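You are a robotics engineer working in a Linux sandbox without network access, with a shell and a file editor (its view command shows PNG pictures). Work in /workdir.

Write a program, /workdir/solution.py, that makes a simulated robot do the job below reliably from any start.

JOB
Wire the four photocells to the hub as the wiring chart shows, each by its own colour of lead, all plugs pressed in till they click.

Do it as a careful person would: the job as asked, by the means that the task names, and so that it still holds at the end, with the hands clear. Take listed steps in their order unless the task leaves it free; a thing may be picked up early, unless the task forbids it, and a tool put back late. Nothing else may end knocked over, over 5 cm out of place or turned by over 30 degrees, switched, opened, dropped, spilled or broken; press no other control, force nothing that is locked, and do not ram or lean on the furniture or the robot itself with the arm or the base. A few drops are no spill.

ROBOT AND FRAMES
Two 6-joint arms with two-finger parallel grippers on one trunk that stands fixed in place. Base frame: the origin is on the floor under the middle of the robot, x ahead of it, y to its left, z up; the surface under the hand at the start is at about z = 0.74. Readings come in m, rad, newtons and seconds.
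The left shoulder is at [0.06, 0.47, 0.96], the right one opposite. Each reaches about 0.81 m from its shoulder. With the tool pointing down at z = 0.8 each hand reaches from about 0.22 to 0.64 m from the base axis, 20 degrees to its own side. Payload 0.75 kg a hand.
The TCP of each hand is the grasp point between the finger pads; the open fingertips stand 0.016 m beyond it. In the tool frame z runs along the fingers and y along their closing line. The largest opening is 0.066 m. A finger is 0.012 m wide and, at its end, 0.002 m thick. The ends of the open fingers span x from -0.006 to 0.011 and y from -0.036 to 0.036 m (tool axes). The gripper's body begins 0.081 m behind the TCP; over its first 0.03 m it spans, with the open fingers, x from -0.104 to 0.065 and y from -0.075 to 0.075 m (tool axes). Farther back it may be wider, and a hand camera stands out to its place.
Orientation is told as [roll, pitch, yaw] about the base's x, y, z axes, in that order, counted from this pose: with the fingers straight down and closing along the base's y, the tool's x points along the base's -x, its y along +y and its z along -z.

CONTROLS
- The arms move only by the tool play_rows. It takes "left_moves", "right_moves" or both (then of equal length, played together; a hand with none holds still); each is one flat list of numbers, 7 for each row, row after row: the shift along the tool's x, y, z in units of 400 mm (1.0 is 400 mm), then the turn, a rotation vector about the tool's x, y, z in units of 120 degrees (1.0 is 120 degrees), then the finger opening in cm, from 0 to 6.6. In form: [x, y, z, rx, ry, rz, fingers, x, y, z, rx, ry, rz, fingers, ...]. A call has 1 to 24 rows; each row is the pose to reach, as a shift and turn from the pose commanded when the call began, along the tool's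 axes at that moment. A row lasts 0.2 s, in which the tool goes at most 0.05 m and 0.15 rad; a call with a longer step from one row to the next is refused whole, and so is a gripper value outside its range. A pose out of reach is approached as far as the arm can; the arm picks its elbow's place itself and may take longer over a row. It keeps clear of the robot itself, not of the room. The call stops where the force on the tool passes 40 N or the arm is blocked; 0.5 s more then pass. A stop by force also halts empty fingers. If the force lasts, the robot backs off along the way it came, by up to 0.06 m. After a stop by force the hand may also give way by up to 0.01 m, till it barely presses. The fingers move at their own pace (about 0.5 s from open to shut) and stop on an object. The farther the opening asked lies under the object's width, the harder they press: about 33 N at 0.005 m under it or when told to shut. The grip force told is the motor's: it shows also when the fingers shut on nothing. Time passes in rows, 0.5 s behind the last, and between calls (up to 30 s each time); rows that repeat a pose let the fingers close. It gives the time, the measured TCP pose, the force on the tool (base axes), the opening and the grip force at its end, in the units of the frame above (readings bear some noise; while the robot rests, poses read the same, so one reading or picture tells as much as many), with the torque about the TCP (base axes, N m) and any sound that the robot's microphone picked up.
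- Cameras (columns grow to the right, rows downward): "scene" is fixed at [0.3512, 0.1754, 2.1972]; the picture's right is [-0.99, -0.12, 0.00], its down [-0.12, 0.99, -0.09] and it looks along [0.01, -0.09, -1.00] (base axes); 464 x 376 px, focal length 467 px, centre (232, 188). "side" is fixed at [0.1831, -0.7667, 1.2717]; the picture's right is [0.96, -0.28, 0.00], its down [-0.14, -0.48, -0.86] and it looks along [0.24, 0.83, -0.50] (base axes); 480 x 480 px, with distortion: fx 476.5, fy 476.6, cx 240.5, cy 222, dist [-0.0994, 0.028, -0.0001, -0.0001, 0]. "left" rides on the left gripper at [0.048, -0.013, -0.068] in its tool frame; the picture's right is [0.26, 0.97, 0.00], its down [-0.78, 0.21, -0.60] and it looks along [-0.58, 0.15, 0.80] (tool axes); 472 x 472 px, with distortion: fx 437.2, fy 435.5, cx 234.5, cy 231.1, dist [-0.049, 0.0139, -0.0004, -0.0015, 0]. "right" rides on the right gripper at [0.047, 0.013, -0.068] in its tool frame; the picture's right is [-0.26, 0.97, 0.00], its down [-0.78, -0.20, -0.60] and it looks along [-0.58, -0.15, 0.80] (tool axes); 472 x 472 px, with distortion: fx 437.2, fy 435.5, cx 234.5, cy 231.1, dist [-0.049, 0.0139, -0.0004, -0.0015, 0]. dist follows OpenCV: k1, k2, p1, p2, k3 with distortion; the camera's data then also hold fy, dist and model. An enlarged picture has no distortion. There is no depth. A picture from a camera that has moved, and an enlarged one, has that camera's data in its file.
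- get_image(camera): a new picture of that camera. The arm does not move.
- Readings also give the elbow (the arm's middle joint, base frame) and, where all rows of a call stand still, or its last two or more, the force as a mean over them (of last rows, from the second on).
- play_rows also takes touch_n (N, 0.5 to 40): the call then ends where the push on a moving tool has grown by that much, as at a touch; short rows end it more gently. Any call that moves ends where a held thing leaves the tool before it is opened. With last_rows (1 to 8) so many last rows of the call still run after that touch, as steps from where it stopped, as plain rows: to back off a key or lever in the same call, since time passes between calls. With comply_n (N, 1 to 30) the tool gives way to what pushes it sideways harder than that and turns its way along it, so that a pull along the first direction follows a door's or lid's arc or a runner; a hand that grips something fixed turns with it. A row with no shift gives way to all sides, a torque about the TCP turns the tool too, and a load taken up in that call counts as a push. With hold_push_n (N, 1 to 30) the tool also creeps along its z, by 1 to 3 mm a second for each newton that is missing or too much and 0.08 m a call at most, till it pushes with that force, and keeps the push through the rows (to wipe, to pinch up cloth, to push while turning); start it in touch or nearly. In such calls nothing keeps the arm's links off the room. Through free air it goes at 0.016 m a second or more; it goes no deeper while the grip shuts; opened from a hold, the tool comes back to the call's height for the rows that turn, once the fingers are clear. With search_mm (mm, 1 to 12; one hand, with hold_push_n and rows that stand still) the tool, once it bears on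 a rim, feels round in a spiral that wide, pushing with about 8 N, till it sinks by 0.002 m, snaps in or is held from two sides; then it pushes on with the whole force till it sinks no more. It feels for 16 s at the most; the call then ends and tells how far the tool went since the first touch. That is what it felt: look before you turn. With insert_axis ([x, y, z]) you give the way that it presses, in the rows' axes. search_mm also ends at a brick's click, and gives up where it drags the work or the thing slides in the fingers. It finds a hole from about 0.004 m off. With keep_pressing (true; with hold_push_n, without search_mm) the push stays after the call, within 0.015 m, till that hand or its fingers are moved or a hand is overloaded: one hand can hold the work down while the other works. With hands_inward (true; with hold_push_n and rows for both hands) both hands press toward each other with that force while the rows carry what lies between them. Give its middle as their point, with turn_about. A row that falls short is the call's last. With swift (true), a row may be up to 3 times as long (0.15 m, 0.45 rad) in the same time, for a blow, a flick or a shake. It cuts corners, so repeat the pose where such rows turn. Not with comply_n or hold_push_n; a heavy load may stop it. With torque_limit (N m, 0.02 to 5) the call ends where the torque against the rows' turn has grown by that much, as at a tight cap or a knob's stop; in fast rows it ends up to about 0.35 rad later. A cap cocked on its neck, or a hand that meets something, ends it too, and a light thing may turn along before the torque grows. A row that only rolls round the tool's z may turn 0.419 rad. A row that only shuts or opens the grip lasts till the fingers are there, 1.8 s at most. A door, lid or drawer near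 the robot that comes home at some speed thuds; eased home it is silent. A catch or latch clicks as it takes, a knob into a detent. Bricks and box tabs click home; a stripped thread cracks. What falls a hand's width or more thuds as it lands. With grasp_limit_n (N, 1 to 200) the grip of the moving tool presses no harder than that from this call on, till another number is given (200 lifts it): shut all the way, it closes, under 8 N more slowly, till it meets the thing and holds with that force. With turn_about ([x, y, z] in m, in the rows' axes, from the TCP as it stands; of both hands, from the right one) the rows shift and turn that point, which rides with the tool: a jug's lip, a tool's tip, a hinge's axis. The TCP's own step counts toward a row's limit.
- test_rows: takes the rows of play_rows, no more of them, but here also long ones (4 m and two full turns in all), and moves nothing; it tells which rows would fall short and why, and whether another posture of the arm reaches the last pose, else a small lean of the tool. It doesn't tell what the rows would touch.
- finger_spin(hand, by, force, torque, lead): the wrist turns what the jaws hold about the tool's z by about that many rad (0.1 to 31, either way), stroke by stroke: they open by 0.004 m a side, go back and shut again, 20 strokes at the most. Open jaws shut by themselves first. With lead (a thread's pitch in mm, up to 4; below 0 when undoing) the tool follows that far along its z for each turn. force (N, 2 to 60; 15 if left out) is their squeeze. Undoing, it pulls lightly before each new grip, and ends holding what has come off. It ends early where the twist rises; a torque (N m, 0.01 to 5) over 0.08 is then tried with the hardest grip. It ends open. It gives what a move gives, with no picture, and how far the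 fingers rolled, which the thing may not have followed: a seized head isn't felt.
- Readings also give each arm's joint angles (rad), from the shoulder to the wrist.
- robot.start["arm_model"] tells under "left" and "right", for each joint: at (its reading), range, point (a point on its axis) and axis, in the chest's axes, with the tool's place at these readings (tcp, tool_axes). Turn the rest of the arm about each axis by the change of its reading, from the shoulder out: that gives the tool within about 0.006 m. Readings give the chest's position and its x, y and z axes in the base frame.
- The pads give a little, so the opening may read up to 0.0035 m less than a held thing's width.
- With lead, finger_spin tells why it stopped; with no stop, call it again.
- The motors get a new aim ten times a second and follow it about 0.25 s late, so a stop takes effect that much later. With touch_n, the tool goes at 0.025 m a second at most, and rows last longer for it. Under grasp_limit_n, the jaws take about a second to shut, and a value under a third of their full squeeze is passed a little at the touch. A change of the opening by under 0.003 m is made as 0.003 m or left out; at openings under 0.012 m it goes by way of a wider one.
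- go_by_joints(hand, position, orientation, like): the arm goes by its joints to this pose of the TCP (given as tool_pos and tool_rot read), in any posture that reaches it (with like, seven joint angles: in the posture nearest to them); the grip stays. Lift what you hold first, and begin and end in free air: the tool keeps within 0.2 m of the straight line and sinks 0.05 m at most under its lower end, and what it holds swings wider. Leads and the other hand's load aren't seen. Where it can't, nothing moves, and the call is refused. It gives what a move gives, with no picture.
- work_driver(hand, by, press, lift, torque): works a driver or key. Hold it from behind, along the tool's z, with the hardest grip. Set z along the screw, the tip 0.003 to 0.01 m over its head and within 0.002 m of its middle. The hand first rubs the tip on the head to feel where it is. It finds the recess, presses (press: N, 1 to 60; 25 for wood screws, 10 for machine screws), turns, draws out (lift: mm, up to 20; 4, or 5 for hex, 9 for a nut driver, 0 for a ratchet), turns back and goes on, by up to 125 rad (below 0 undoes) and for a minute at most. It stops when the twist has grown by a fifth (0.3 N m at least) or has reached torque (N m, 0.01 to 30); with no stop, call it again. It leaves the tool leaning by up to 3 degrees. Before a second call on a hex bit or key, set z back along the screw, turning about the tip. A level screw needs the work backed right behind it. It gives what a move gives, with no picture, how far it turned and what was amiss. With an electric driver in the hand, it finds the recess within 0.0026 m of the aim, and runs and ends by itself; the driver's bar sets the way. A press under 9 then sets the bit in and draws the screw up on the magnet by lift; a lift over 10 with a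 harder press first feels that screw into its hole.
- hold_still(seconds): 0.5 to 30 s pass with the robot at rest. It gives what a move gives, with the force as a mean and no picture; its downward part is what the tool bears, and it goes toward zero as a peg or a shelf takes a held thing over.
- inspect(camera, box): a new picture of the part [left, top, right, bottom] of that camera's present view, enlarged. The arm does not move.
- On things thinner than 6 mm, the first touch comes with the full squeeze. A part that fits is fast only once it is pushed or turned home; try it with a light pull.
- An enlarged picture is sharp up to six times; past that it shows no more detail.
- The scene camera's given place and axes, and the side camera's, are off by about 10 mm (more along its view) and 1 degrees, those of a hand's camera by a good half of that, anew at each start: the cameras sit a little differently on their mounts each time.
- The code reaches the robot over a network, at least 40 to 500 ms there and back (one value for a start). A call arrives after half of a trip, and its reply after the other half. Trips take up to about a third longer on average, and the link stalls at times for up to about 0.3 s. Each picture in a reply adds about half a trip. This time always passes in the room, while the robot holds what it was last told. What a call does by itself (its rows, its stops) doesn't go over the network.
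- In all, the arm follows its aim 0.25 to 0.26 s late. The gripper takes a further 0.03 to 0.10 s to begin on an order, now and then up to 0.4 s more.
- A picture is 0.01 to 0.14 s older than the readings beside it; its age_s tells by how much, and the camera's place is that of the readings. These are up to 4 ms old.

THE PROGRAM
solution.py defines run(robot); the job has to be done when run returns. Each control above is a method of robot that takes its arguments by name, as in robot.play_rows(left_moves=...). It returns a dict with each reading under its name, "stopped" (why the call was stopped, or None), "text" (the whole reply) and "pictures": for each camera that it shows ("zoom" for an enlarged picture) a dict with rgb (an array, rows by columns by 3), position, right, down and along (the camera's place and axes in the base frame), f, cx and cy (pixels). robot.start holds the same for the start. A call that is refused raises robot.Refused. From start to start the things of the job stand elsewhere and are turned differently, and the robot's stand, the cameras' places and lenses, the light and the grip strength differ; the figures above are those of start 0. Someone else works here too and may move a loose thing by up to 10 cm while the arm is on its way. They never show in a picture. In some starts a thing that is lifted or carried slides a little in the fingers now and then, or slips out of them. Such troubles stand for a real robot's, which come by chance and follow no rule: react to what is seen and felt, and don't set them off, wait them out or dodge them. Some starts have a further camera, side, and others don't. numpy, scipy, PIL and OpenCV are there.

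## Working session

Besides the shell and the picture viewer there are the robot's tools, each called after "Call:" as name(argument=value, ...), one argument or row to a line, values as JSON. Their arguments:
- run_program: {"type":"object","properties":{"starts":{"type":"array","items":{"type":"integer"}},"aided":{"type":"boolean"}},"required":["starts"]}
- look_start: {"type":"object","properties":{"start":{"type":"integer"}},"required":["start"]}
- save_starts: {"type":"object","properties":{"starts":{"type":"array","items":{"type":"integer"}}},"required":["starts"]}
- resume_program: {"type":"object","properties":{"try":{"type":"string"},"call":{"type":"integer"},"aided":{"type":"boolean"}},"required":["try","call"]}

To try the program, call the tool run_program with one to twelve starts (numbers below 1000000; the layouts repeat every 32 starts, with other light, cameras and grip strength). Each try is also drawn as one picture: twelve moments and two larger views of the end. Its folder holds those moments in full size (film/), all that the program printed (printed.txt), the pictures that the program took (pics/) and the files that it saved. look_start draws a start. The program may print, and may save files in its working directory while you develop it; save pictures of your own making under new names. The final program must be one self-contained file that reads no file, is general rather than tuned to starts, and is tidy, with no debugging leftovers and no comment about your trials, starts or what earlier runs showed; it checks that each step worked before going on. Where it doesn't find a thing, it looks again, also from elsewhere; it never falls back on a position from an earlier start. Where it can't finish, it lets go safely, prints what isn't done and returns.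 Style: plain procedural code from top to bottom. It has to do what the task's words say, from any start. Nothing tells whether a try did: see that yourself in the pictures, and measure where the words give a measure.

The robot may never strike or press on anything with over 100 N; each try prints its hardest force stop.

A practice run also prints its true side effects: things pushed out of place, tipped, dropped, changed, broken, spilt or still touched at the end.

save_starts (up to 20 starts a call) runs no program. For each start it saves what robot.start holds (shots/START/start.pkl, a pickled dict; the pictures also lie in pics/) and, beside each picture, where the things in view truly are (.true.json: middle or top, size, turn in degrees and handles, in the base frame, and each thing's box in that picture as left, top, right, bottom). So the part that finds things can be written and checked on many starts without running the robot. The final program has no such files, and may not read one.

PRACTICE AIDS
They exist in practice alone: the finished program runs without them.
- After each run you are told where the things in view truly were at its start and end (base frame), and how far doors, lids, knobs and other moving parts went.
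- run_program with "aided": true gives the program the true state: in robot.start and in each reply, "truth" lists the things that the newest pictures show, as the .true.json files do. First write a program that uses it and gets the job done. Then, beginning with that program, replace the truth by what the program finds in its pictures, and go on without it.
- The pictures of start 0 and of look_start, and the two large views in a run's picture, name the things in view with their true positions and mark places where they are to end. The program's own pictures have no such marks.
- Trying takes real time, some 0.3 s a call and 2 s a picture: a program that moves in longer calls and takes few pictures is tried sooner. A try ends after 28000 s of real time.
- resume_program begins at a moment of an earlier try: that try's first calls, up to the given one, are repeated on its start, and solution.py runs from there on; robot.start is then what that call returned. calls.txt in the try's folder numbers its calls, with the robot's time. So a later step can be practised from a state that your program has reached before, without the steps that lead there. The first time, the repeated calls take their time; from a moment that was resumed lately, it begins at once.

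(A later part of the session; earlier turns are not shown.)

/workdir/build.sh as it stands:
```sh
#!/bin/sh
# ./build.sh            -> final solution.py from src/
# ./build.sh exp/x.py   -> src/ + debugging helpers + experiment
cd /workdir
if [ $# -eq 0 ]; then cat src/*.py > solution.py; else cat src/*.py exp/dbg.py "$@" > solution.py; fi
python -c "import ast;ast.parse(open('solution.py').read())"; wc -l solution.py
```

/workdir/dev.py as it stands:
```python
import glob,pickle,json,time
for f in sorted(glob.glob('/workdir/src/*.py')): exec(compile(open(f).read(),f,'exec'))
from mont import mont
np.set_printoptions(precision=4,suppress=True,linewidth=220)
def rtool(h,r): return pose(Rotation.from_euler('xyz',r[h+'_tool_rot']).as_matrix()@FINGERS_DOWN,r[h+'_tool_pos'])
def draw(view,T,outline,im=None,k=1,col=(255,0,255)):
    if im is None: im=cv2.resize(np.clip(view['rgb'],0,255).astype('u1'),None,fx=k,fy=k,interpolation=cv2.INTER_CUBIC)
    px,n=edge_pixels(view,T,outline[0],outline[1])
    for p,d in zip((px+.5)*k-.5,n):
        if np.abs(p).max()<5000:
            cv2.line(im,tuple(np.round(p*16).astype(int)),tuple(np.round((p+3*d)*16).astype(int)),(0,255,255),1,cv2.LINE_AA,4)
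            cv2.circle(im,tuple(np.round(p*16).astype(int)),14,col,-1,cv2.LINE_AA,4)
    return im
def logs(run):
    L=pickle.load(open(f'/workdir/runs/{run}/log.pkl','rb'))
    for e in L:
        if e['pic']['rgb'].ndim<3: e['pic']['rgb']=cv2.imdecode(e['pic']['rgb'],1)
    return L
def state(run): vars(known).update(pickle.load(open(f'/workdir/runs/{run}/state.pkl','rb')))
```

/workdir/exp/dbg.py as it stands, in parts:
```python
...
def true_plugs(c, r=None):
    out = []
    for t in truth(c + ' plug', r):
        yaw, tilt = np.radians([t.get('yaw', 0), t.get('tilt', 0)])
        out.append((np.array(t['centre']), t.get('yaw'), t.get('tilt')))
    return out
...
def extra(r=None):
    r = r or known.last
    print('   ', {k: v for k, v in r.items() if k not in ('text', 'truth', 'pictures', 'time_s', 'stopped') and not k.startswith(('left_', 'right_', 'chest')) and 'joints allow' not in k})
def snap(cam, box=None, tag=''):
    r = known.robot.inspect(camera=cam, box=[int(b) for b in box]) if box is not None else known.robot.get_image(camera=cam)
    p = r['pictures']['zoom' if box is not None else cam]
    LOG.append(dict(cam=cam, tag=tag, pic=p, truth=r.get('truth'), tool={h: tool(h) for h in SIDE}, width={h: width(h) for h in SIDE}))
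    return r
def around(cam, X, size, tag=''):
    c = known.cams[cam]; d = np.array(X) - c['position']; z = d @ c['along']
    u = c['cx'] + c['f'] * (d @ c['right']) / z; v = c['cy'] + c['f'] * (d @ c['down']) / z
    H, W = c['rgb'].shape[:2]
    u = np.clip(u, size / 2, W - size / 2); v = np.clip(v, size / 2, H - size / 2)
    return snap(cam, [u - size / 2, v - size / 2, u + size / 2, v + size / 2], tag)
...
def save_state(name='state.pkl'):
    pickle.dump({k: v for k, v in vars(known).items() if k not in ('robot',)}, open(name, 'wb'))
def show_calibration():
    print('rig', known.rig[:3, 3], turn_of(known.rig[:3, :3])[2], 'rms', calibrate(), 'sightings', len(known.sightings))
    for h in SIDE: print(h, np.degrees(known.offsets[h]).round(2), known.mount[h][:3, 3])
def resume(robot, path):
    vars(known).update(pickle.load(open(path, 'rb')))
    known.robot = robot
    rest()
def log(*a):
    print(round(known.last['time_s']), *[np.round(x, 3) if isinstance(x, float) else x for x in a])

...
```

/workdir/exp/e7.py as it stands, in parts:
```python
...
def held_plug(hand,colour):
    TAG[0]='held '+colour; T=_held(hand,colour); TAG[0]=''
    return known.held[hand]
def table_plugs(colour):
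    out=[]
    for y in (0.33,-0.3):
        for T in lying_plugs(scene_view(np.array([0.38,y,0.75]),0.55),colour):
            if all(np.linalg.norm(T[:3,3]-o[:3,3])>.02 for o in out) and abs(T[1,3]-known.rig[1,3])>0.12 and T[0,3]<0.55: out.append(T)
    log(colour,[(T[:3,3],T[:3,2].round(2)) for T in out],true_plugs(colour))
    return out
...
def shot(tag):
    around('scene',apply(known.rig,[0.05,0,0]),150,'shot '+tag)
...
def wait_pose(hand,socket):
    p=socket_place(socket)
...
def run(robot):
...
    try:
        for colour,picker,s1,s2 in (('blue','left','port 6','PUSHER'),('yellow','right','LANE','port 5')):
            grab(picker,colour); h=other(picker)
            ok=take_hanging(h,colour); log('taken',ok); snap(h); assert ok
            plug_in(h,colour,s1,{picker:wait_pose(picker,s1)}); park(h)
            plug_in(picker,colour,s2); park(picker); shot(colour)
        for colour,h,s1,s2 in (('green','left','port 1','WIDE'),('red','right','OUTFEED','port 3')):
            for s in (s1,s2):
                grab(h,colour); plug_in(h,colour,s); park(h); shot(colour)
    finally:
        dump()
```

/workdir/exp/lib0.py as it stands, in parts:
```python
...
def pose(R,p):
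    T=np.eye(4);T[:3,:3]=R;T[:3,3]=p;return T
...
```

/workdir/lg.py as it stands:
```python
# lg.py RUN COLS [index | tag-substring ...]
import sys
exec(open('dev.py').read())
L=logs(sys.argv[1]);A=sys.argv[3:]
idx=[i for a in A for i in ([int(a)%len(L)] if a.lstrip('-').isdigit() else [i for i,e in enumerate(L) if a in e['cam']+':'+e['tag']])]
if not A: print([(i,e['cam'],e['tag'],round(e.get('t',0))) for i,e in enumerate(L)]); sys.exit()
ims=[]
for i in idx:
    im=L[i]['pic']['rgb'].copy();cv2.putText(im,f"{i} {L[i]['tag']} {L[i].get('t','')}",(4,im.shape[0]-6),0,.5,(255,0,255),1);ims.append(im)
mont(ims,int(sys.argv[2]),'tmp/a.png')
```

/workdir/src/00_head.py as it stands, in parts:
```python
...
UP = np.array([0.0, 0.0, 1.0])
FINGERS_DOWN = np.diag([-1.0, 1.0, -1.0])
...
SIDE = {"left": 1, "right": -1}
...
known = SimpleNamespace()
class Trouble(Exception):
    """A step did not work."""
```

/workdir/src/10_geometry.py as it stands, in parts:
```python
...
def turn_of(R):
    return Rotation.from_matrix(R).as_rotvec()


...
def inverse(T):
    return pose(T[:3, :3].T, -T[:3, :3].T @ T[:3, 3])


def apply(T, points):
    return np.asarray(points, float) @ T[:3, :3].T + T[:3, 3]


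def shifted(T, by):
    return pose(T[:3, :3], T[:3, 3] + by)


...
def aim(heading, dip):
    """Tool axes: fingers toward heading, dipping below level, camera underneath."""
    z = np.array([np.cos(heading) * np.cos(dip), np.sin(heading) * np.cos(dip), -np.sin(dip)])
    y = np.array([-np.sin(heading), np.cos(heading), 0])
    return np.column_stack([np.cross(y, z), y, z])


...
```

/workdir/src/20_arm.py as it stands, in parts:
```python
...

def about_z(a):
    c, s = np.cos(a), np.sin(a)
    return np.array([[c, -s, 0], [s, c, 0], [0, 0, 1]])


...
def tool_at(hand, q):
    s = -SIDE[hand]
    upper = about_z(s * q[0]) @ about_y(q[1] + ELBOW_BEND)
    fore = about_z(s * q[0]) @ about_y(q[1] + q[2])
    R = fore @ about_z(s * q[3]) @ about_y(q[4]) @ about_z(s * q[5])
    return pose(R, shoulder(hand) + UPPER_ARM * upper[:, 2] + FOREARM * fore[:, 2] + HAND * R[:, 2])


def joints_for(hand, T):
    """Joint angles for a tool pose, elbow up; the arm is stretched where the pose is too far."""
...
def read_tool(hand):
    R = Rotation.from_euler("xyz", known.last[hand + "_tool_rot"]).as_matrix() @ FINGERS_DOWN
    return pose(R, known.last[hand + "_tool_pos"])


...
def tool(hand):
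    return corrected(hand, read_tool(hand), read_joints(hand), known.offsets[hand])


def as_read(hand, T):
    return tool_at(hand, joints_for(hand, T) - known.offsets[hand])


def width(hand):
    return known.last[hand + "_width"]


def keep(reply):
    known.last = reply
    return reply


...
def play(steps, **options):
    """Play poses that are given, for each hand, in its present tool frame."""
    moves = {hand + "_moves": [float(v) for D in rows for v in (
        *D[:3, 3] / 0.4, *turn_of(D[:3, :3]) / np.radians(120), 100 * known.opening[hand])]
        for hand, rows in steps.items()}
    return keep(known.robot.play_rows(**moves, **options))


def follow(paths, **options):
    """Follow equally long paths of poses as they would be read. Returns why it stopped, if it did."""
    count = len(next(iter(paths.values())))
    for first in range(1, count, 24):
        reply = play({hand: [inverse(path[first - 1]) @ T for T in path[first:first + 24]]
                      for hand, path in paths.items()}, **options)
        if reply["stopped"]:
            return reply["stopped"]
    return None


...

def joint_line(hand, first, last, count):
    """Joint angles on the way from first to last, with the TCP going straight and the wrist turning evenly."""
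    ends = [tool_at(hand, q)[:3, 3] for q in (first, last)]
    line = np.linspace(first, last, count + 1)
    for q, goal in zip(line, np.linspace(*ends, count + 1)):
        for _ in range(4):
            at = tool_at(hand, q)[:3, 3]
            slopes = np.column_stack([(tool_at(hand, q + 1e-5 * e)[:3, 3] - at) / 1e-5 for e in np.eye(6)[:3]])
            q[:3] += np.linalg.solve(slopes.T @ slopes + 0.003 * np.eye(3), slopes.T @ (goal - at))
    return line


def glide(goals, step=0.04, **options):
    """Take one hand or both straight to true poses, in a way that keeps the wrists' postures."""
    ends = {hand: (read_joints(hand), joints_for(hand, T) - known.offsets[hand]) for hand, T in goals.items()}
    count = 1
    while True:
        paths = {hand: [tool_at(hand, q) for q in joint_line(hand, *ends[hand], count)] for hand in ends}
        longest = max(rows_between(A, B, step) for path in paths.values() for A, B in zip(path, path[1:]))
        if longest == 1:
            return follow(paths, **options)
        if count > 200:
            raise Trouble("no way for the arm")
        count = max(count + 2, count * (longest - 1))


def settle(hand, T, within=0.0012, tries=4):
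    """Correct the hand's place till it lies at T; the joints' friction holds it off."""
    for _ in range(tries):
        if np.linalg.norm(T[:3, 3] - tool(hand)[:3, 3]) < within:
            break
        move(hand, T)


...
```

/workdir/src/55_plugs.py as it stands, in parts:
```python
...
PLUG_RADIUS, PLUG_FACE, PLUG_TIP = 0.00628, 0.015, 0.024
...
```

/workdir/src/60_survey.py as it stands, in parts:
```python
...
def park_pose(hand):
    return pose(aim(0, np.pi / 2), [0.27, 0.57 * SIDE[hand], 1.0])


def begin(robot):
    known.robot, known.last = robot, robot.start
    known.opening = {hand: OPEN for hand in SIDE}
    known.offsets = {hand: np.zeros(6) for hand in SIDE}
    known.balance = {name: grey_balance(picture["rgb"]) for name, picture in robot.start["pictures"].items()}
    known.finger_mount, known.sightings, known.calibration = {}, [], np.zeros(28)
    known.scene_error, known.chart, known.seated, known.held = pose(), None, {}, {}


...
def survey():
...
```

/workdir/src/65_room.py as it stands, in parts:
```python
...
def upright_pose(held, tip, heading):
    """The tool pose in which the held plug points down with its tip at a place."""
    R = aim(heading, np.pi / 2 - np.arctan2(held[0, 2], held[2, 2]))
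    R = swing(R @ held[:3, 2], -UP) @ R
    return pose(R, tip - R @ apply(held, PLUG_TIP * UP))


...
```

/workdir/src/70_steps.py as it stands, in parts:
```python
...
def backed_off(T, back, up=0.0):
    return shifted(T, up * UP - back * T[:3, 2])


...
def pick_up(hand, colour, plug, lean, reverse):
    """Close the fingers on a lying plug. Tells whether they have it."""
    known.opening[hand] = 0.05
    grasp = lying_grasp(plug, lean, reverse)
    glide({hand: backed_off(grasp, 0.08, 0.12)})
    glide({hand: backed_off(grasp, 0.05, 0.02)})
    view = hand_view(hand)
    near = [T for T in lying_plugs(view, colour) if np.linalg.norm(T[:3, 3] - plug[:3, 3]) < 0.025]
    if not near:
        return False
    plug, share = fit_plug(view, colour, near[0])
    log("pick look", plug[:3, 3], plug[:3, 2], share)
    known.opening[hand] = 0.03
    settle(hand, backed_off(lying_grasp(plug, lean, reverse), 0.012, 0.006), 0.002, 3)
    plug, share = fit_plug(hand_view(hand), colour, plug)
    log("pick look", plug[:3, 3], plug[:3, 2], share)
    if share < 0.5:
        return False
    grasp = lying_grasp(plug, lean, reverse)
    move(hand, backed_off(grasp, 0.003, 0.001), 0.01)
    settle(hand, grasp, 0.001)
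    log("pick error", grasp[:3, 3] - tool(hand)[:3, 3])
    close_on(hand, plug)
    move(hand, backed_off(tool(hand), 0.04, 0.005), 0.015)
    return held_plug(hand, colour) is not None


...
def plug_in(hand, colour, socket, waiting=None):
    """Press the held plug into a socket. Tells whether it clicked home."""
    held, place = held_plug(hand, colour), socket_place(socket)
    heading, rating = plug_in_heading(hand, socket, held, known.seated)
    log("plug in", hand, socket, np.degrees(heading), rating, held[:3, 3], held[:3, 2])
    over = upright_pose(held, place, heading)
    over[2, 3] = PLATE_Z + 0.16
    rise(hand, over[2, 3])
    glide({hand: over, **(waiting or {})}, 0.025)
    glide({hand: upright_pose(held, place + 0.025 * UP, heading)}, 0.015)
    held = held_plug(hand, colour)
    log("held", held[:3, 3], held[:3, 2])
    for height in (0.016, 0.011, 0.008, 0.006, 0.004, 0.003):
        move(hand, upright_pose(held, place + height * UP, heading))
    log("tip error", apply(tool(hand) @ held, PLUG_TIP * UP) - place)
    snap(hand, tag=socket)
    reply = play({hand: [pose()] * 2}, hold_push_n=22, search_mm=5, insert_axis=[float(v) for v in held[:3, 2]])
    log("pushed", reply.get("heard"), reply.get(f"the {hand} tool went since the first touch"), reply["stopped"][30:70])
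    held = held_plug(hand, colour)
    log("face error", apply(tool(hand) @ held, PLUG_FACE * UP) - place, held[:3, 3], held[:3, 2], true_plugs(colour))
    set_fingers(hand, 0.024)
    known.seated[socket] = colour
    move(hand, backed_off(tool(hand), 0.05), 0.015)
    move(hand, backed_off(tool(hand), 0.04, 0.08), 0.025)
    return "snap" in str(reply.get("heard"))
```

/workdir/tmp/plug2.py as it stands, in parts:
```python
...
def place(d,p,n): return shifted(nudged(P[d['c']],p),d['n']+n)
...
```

View /workdir/tmp/a.png

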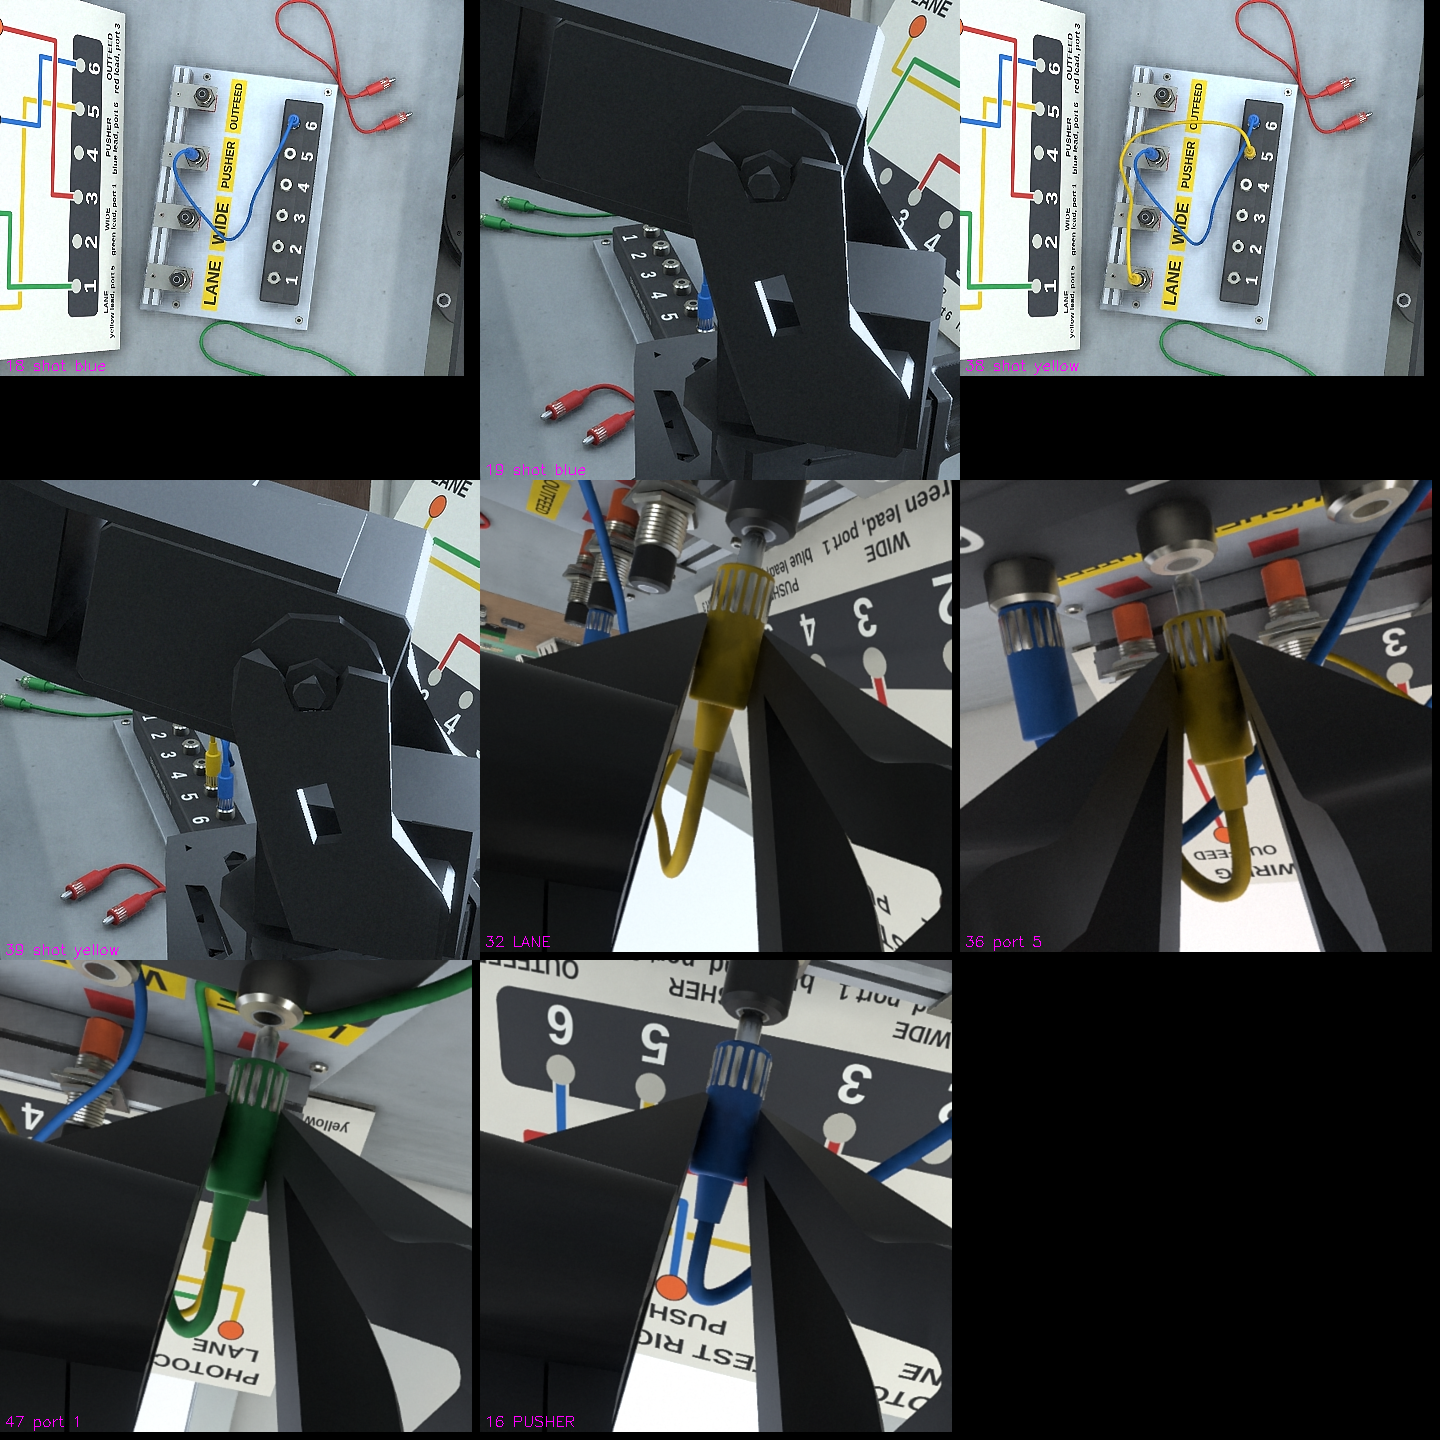

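```bash
cd /workdir
cat > exp/e8.py <<'E'
def run(robot):
    begin(robot); out=[]
    for R,p in ((lambda s:aim(0,2.2),[0.36,0.4,0.85]),(lambda s:aim(-0.2*s,0.63),[0.4,0.16,0.95])):
        C={}
        for h,s in SIDE.items():
            T=pose(R(s),[p[0],p[1]*s,p[2]]); C[h]=joints_for(h,T)
            keep(robot.go_by_joints(hand=h,position=[float(v) for v in T[:3,3]],orientation=[float(v) for v in Rotation.from_matrix(T[:3,:3]@FINGERS_DOWN).as_euler('xyz')],like=[float(v) for v in np.insert(C[h],2,0)]))
        for d in [0]+[1]*10+[0]*3+[-1]*14+[0]*3+[1]*6:
            step=d*np.radians([.15,.15,-.15,.5,.5,.5])
            play({h:[inverse(tool_at(h,C[h]))@tool_at(h,C[h]+step)] for h in SIDE})
            for h in SIDE: C[h]=C[h]+step
            out.append([[C[h],joints_for(h,read_tool(h))] for h in SIDE])
        glide({h:park_pose(h) for h in SIDE})
    np.save('fr.npy',out)
E
./build.sh exp/e8.py
```

```text
1040 solution.py
```

Call:
run_program(
  starts=[0,5],
  aided=true,
)

```text
start 0: the program ran to its end; ended at 103 s after 80 calls; force stops 0; side effects: none; picture: runs/013_start0/film.png
truly, at the start (base frame, m): yellow lead middle [0.463, -0.377, 0.743]; yellow plug middle [0.349, -0.318, 0.746], turned -106.0 degrees; yellow plug middle [0.335, -0.365, 0.746], turned -106.0 degrees; green lead middle [0.386, 0.276, 0.743]; green plug middle [0.289, 0.343, 0.746], turned -130.0 degrees; green plug middle [0.258, 0.306, 0.746], turned -130.0 degrees; blue lead middle [0.521, 0.461, 0.743]; blue plug middle [0.396, 0.489, 0.746], turned -92.0 degrees; blue plug middle [0.394, 0.441, 0.746], turned -92.0 degrees; red lead middle [0.373, -0.105, 0.743]; red plug middle [0.277, -0.038, 0.746], turned -58.0 degrees; red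 plug middle [0.303, -0.078, 0.746], turned -58.0 degrees; wiring chart middle [0.701, 0.09, 0.873], turned -83.0 degrees
truly, at the end (base frame, m): yellow lead middle [0.463, -0.377, 0.743]; yellow plug middle [0.349, -0.318, 0.746], turned -106.0 degrees; yellow plug middle [0.335, -0.365, 0.746], turned -106.0 degrees; green lead middle [0.386, 0.276, 0.743]; green plug middle [0.289, 0.343, 0.746], turned -130.0 degrees; green plug middle [0.258, 0.306, 0.746], turned -130.0 degrees; blue lead middle [0.521, 0.461, 0.743]; blue plug middle [0.396, 0.489, 0.746], turned -92.0 degrees; blue plug middle [0.394, 0.441, 0.746], turned -92.0 degrees; red lead middle [0.373, -0.105, 0.743]; red plug middle [0.277, -0.038, 0.746], turned -58.0 degrees; red plug middle [0.303, -0.078, 0.746], turned -58.0 degrees; short belt module middle [0.325, -0.72, 0.747], turned -91.0 degrees; long belt module middle [0.235, -0.735, 0.747], turned -88.0 degrees; long belt module middle [0.415, -0.735, 0.747], turned -91.0 degrees; long belt module middle [0.325, -0.835, 0.747], turned -93.0 degrees

start 5: the program ran to its end; ended at 93 s after 80 calls; force stops 0; side effects: none; picture: runs/013_start5/film.png
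truly, at the start (base frame, m): yellow lead middle [0.474, -0.29, 0.743]; yellow plug middle [0.347, -0.269, 0.746], turned -89.0 degrees; yellow plug middle [0.348, -0.317, 0.746], turned -89.0 degrees; green lead middle [0.34, 0.164, 0.743]; green plug middle [0.241, 0.142, 0.746], turned -101.0 degrees; green plug middle [0.232, 0.095, 0.746], turned -101.0 degrees; blue lead middle [0.338, 0.239, 0.743]; blue plug middle [0.234, 0.27, 0.746], turned -123.0 degrees; blue plug middle [0.208, 0.23, 0.746], turned -123.0 degrees; red lead middle [0.352, -0.127, 0.761]; red plug middle [0.237, -0.161, 0.746], turned -67.0 degrees; red plug middle [0.256, -0.205, 0.746], turned -67.0 degrees; wiring chart middle [0.679, -0.093, 0.873], turned -90.0 degrees
truly, at the end (base frame, m): yellow lead middle [0.474, -0.29, 0.743]; yellow plug middle [0.347, -0.269, 0.746], turned -89.0 degrees; yellow plug middle [0.348, -0.317, 0.746], turned -89.0 degrees; green lead middle [0.34, 0.164, 0.743]; green plug middle [0.241, 0.142, 0.746], turned -101.0 degrees; green plug middle [0.232, 0.095, 0.746], turned -101.0 degrees; blue lead middle [0.338, 0.239, 0.743]; blue plug middle [0.234, 0.27, 0.746], turned -123.0 degrees; blue plug middle [0.208, 0.23, 0.746], turned -123.0 degrees; red lead middle [0.352, -0.127, 0.761]; red plug middle [0.237, -0.161, 0.746], turned -67.0 degrees; red plug middle [0.256, -0.205, 0.746], turned -67.0 degrees; long belt module middle [0.365, -0.835, 0.747], turned -91.0 degrees
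```

```bash
cd /workdir; cat > tmp/fr.py <<'E'
import numpy as np,cv2
im=np.full((4*170,6*230,3),255,'u1')
for r,(st,hi) in enumerate([(0,0),(0,1),(5,0),(5,1)]):
    A=np.degrees(np.load(f'runs/013_start{st}/fr.npy'))[:,hi]
    for j in range(6):
        for k,col in ((0,(255,0,0)),(1,(0,0,255))):
            a=A[37*k:37*k+37];lead=a[:,0,j]-a[:,1,j];s=80/(1 if j<3 else 4)
            pts=np.column_stack([j*230+5+np.arange(37)*6,r*170+85-lead*s]).astype(np.int32)
            cv2.polylines(im,[pts],False,col,1)
            for p in pts: cv2.circle(im,tuple(p),1,col,-1)
        cv2.line(im,(j*230,r*170+85),(j*230+225,r*170+85),(0,0,0));cv2.rectangle(im,(j*230,r*170),(j*230+229,r*170+169),(150,150,150))
    for k in(0,1):
        a=A[37*k:37*k+37];l=a[:,0]-a[:,1];print(st,hi,k,'half',((l[10]-l[27])/2).round(2),'mid',((l[10]+l[27])/2).round(2),'creep',(l[13]-l[10]).round(2))
cv2.imwrite('tmp/a.png',im)
E
python tmp/fr.py
```

```text
0 0 0 half [ 0.29  0.63 -0.46  0.17  0.29  0.25] mid [-0.06 -0.95 -0.4   0.04  0.14  0.07] creep [-0.04 -0.    0.15 -0.12 -0.18 -0.15]
0 0 1 half [ 0.38  0.57 -0.48  0.34  0.16 -0.17] mid [-0.06 -0.9  -0.56 -0.36 -0.05  0.09] creep [-0.02 -0.02  0.04  0.12  0.07 -0.09]
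0 1 0 half [ 0.38  0.55 -0.32  0.01  0.06  0.44] mid [-0.03 -1.03 -0.29  0.1   0.01 -0.05] creep [-0.02 -0.    0.03 -0.07 -0.01 -0.03]
0 1 1 half [ 0.2   0.6  -0.46  0.38  0.02 -0.02] mid [-0.06 -0.86 -0.52 -0.08  0.03 -0.37] creep [-0.09 -0.08  0.07  0.11 -0.16 -0.14]
5 0 0 half [ 0.39  0.62 -0.47  0.19  0.04  0.37] mid [-0.11 -1.03 -0.32  0.14  0.19 -0.18] creep [-0.03 -0.06  0.09 -0.02 -0.02 -0.03]
5 0 1 half [ 0.42  0.55 -0.48  0.1   0.26  0.15] mid [-0.06 -0.82 -0.56 -0.19  0.05  0.05] creep [-0.06 -0.11  0.13  0.14 -0.07 -0.2 ]
5 1 0 half [ 0.28  0.67 -0.55  0.11  0.36  0.48] mid [-0.06 -0.96 -0.39  0.04  0.14 -0.03] creep [-0.05 -0.05  0.1  -0.03 -0.04 -0.04]
5 1 1 half [ 0.16  0.57 -0.5   0.25  0.09  0.17] mid [-0.06 -0.88 -0.66  0.05 -0.05 -0.42] creep [-0.12 -0.14  0.2  -0.16 -0.22 -0.06]
```

View /workdir/tmp/a.png

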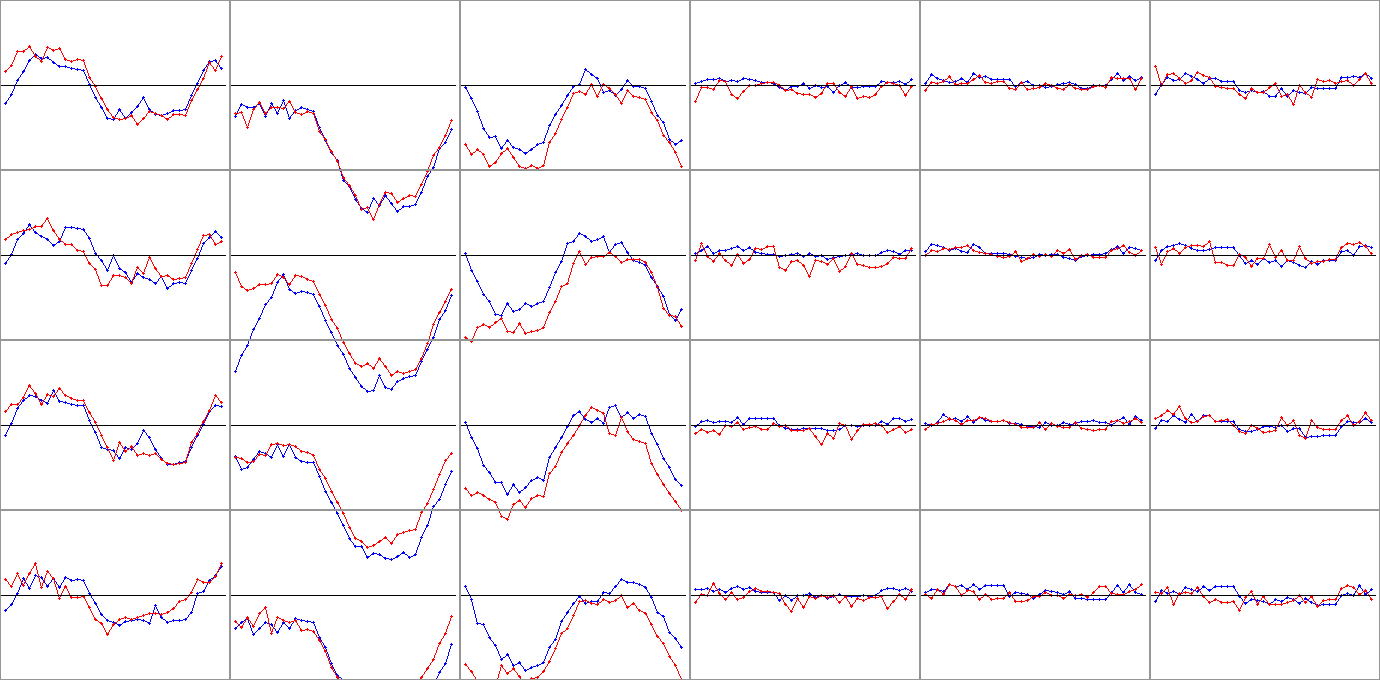

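```bash
cd /workdir; python - <<'E'
s=open('src/20_arm.py').read()
a=s.index('def follow(');b=s.index('def joint_line')
s=s[:a]+'''def past_friction(hand, line):
    """Joint angles to ask for along a line: a joint that turns back must first cross its dead band."""
    start, wound, asked = known.wound[hand], known.wound[hand], [line[0]]
    for q, change in zip(line[1:], np.diff(line, axis=0)):
        wound = np.clip(wound + 4 * change, -DEAD_BAND, DEAD_BAND)
        asked.append(q + wound - start)
    known.wound[hand] = wound
    return asked


def longest_step(path):
    """The longest step of a path in metres, with 3 rad counted as a metre."""
    return max(max(np.linalg.norm(B[:3, 3] - A[:3, 3]), np.linalg.norm(turn_of(A[:3, :3].T @ B[:3, :3])) / 3.4)
               for A, B in zip(path, path[1:]))


'''+s[b:]
a=s.index('def glide(');b=s.index('def settle')
s=s[:a]+'''def glide(goals, step=0.036, **options):
    """Take one hand or both straight to true poses. Returns why they stopped short, if they did."""
    ends = {hand: (joints_for(hand, read_tool(hand)), joints_for(hand, T) - known.offsets[hand])
            for hand, T in goals.items()}
    count = 1
    while True:
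        lines = {hand: joint_line(hand, *ends[hand], count) for hand in ends}
        longest = max(longest_step([tool_at(hand, q) for q in line]) for hand, line in lines.items())
        if longest <= step:
            break
        count = int(count * longest / step) + 1
        if count > 300:
            raise Trouble("no way for the arm")
    paths = {hand: [tool_at(hand, q) for q in past_friction(hand, line)] for hand, line in lines.items()}
    for first in range(0, count, 24):
        stopped = play({hand: [inverse(path[first]) @ T for T in path[first + 1:first + 25]]
                        for hand, path in paths.items()}, **options)["stopped"]
        if stopped:
            return stopped
    return None


def move(hand, T, step=0.03, **options):
    return glide({hand: T}, step, **options)


def move_by(hand, shift, step=0.03, **options):
    return move(hand, shifted(tool(hand), shift), step, **options)


'''+s[b:]
a=s.index('def as_read');b=s.index('def width')
s=s[:a]+s[b:]
s=s.replace("\n\n\ndef about_z","\nDEAD_BAND = np.radians([0.25, 0.52, 0.38, 0.1, 0.05, 0.15])\n\n\ndef about_z")
s=s.replace("with 3 rad counted as a metre","with turns counted by a lever of 0.3 m").replace(" / 3.4)"," * 0.3)")
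open('src/20_arm.py','w').write(s)
s=open('src/60_survey.py').read()
s=s.replace("    known.offsets = {hand: np.zeros(6) for hand in SIDE}\n","    known.offsets = {hand: np.zeros(6) for hand in SIDE}\n    known.wound = {hand: np.zeros(6) for hand in SIDE}\n")
open('src/60_survey.py','w').write(s)
s=open('src/70_steps.py').read()
a=s.index('    for height in (0.016');b=s.index('    held = held_plug(hand, colour)\n    log("face')
s=s[:a]+'''    for height in (0.012, 0.007, 0.004):
        move(hand, upright_pose(held, place + height * UP, heading))
        log("tip error", apply(tool(hand) @ held, PLUG_TIP * UP) - place)
    settle(hand, upright_pose(held, place + 0.002 * UP, heading), 0.0008, 3)
    log("tip error", apply(tool(hand) @ held, PLUG_TIP * UP) - place)
    snap(hand, tag=socket)
    move(hand, upright_pose(held, place - 0.005 * UP, heading), 0.003)
    log("tip error", apply(tool(hand) @ held, PLUG_TIP * UP) - place, known.last[hand + "_ft_force"], known.last.get("heard"))
    axis = [float(v) for v in held[:3, 2]]
    if apply(tool(hand) @ held, PLUG_TIP * UP)[2] > place[2] - 0.002:
        reply = play({hand: [pose()] * 2}, hold_push_n=22, search_mm=5, insert_axis=axis)
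        log("searched", reply.get("heard"), reply.get(f"the {hand} tool went since the first touch"), reply["stopped"])
    else:
        reply = play({hand: [pose()] * 8}, hold_push_n=22, insert_axis=axis)
        log("pushed", reply.get("heard"), reply["stopped"], reply[hand + "_ft_force"], reply[hand + "_mean force"])
        extra()
'''+s[b:]
s=s.replace('''    move(hand, backed_off(grasp, 0.003, 0.001), 0.01)
    settle(hand, grasp, 0.001)
    log("pick error", grasp[:3, 3] - tool(hand)[:3, 3])''','''    for back in (0.006, 0.002, 0, 0):
        move(hand, backed_off(grasp, back, back / 2), 0.005)
        log("pick error", tool(hand)[:3, 3] - backed_off(grasp, back, back / 2)[:3, 3])''')
s=s.replace(", true_plugs(colour))",")")
open('src/70_steps.py','w').write(s)
s=open('exp/e7.py').read()
s=s.replace("resume(robot,'/workdir/runs/007_start0/state.pkl'); known.chart=None; known.seated={}; known.held={}","begin(robot); known.cams=robot.start['pictures']; survey(); show_calibration(); save_state('state0.pkl')")
s=s.replace("log(colour,[(T[:3,3],T[:3,2].round(2)) for T in out],true_plugs(colour))","log(colour,[T[:2,3].round(3) for T in out])")
s=s.replace("    if 'side' in known.cams: around('side',apply(known.rig,[0.05,0,0.05]),200,'shot '+tag)\n","")
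s=s.replace("    finally:\n","    except Exception as e:\n        import traceback; traceback.print_exc(file=OUT); print('FAILED',repr(e))\n    finally:\n")
open('exp/e7.py','w').write(s)
s=open('exp/dbg.py').read()
s=s.replace('''def log(*a):
    print(round(known.last['time_s']), *[np.round(x, 3) if isinstance(x, float) else x for x in a])''','''OUT = open('trace.txt', 'w')
def log(*a):
    print(round(known.last['time_s']), *[np.round(x, 3) if isinstance(x, float) else x for x in a], file=OUT, flush=True)''')
s=s.replace("    print('   ', {k","    log('   ', {k").replace("print('rig', known","log('rig', known").replace("for h in SIDE: print(h, np.deg","for h in SIDE: log(h, np.deg")
open('exp/dbg.py','w').write(s)
E
./build.sh exp/e7.py
```

```text
1069 solution.py
```

Call:
run_program(
  starts=[0,2,3,9],
  aided=true,
)

```text
start 0: the program ran to its end; ended at 440 s after 239 calls; force stops 0; side effects: green cell lead a is still touched; green cell lead is still touched; picture: runs/014_start0/film.png
truly, at the start (base frame, m): yellow lead middle [0.463, -0.377, 0.743]; yellow plug middle [0.349, -0.318, 0.746], turned -106.0 degrees; yellow plug middle [0.335, -0.365, 0.746], turned -106.0 degrees; green lead middle [0.386, 0.276, 0.743]; green plug middle [0.289, 0.343, 0.746], turned -130.0 degrees; green plug middle [0.258, 0.306, 0.746], turned -130.0 degrees; blue lead middle [0.521, 0.461, 0.743]; blue plug middle [0.396, 0.489, 0.746], turned -92.0 degrees; blue plug middle [0.394, 0.441, 0.746], turned -92.0 degrees; red lead middle [0.373, -0.105, 0.743]; red plug middle [0.277, -0.038, 0.746], turned -58.0 degrees; red plug middle [0.303, -0.078, 0.746], turned -58.0 degrees; wiring chart middle [0.701, 0.09, 0.873],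 turned -83.0 degrees
truly, at the end (base frame, m): yellow lead middle [0.5, 0.065, 0.83]; yellow plug middle [0.402, 0.022, 0.807], turned -103.0 degrees; yellow plug middle [0.512, 0.191, 0.837], turned -20.0 degrees; green lead middle [0.416, 0.202, 0.778]; green plug middle [0.386, 0.179, 0.805], turned -90.0 degrees; green plug middle [0.296, 0.279, 0.75], turned -140.0 degrees; blue lead middle [0.457, 0.073, 0.814]; blue plug middle [0.512, 0.043, 0.837], turned -93.0 degrees; blue plug middle [0.4, -0.015, 0.801], turned 129.0 degrees; red lead middle [0.373, -0.105, 0.743]; red plug middle [0.277, -0.038, 0.746], turned -58.0 degrees; red plug middle [0.303, -0.078, 0.746], turned -58.0 degrees; short belt module middle [0.325, -0.72, 0.747], turned -91.0 degrees; long belt module middle [0.235, -0.735, 0.747], turned -88.0 degrees; long belt module middle [0.415, -0.735, 0.747], turned -91.0 degrees; long belt module middle [0.325, -0.835, 0.747], turned -93.0 degrees
FAILED AssertionError()

start 2: the program ran to its end; ended at 316 s after 227 calls; force stops 0; side effects: yellow cell lead is still touched; green cell lead is still touched; picture: runs/014_start2/film.png
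truly, at the start (base frame, m): yellow lead middle [0.364, -0.3, 0.743]; yellow plug middle [0.271, -0.211, 0.746], turned -123.0 degrees; yellow plug middle [0.245, -0.251, 0.746], turned -123.0 degrees; green lead middle [0.496, 0.397, 0.743]; green plug middle [0.368, 0.389, 0.746], turned -76.0 degrees; green plug middle [0.38, 0.343, 0.746], turned -76.0 degrees; blue lead middle [0.497, 0.497, 0.743]; blue plug middle [0.37, 0.507, 0.746], turned -83.0 degrees; blue plug middle [0.375, 0.459, 0.746], turned -83.0 degrees; red lead middle [0.476, -0.158, 0.743]; red plug middle [0.387, -0.067, 0.746], turned -125.0 degrees; red plug middle [0.359, -0.106, 0.746], turned -125.0 degrees; wiring chart middle [0.642, 0.092, 0.873], turned -86.0 degrees
truly, at the end (base frame, m): yellow lead middle [0.447, 0.114, 0.84]; yellow plug middle [0.35, 0.073, 0.801], turned -94.0 degrees; yellow plug middle [0.46, 0.244, 0.841], turned -26.0 degrees; green lead middle [0.441, 0.241, 0.818]; green plug middle [0.351, 0.226, 0.808], turned -62.0 degrees; green plug middle [0.35, 0.336, 0.75], turned 7.0 degrees; blue lead middle [0.442, 0.11, 0.839]; blue plug middle [0.35, 0.036, 0.806], turned 159.0 degrees; blue plug middle [0.462, 0.093, 0.837], turned -92.0 degrees; red lead middle [0.476, -0.158, 0.743]; red plug middle [0.387, -0.067, 0.746], turned -125.0 degrees; red plug middle [0.359, -0.106, 0.746], turned -125.0 degrees; short belt module middle [0.275, -0.67, 0.747], turned -91.0 degrees; long belt module middle [0.365, -0.685, 0.747], turned -91.0 degrees; wiring chart middle [0.642, 0.092, 0.873], turned -86.0 degrees; long belt module middle [0.275, -0.785, 0.747], turned -93.0 degrees
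FAILED AssertionError()

start 3: the program ran to its end; ended at 450 s after 308 calls; force stops 3, the hardest at 41 N; side effects: none; picture: runs/014_start3/film.png
truly, at the start (base frame, m): yellow lead middle [0.533, -0.315, 0.743]; yellow plug middle [0.407, -0.341, 0.746], turned -67.0 degrees; yellow plug middle [0.426, -0.385, 0.746], turned -67.0 degrees; green lead middle [0.508, 0.339, 0.743]; green plug middle [0.384, 0.307, 0.746], turned -64.0 degrees; green plug middle [0.405, 0.263, 0.746], turned -64.0 degrees; blue lead middle [0.387, 0.342, 0.743]; blue plug middle [0.275, 0.344, 0.746], turned -103.0 degrees; blue plug middle [0.264, 0.297, 0.746], turned -103.0 degrees; red lead middle [0.517, -0.192, 0.743]; red plug middle [0.393, -0.162, 0.746], turned -93.0 degrees; red plug middle [0.39, -0.21, 0.746], turned -93.0 degrees; wiring chart middle [0.697, 0.067, 0.873], turned -85.0 degrees
truly, at the end (base frame, m): yellow lead middle [0.48, 0.01, 0.811]; yellow plug middle [0.4, -0.027, 0.801], turned -113.0 degrees; yellow plug middle [0.513, 0.141, 0.838], turned 66.0 degrees; green lead middle [0.492, 0.13, 0.818]; green plug middle [0.399, 0.125, 0.802], turned -95.0 degrees; green plug middle [0.409, 0.227, 0.75], turned 31.0 degrees; blue lead middle [0.463, 0.021, 0.815]; blue plug middle [0.511, -0.006, 0.842], turned -104.0 degrees; blue plug middle [0.4, -0.065, 0.801], turned 161.0 degrees; red lead middle [0.522, -0.099, 0.771]; red plug middle [0.392, -0.145, 0.747], turned 107.0 degrees; red plug middle [0.44, -0.065, 0.759], turned -66.0 degrees; wiring chart middle [0.697, 0.067, 0.873], turned -85.0 degrees
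FAILED AssertionError()

start 9: the program ran to its end; ended at 469 s after 334 calls; force stops 3, the hardest at 45 N; side effects: none; picture: runs/014_start9/film.png
truly, at the start (base frame, m): yellow lead middle [0.434, -0.446, 0.743]; yellow plug middle [0.332, -0.369, 0.746], turned -116.0 degrees; yellow plug middle [0.311, -0.413, 0.746], turned -116.0 degrees; green lead middle [0.491, 0.339, 0.743]; green plug middle [0.363, 0.332, 0.746], turned -76.0 degrees; green plug middle [0.375, 0.285, 0.746], turned -76.0 degrees; blue lead middle [0.369, 0.353, 0.743]; blue plug middle [0.273, 0.365, 0.746], turned -125.0 degrees; blue plug middle [0.246, 0.325, 0.746], turned -125.0 degrees; red lead middle [0.433, -0.188, 0.743]; red plug middle [0.315, -0.241, 0.746], turned -52.0 degrees; red plug middle [0.345, -0.279, 0.746], turned -52.0 degrees; wiring chart middle [0.658, -0.029, 0.873], turned -93.0 degrees
truly, at the end (base frame, m): yellow lead middle [0.426, 0.018, 0.812]; yellow plug middle [0.461, 0.142, 0.838], turned 50.0 degrees; yellow plug middle [0.35, -0.027, 0.801], turned -110.0 degrees; green lead middle [0.441, 0.145, 0.817]; green plug middle [0.35, 0.125, 0.805], turned -97.0 degrees; green plug middle [0.365, 0.258, 0.749], turned -13.0 degrees; blue lead middle [0.435, 0.023, 0.822]; blue plug middle [0.463, -0.007, 0.837], turned -99.0 degrees; blue plug middle [0.352, -0.064, 0.806], turned -175.0 degrees; red lead middle [0.436, -0.03, 0.82]; red plug middle [0.462, -0.082, 0.841], turned -21.0 degrees; red plug middle [0.35, 0.049, 0.801], turned 108.0 degrees; short belt module middle [0.275, -0.77, 0.747], turned -91.0 degrees; long belt module middle [0.365, -0.785, 0.747], turned -91.0 degrees; long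 belt module middle [0.275, -0.885, 0.747], turned -93.0 degrees; short belt module middle [0.365, -0.885, 0.747], turned -93.0 degrees
```

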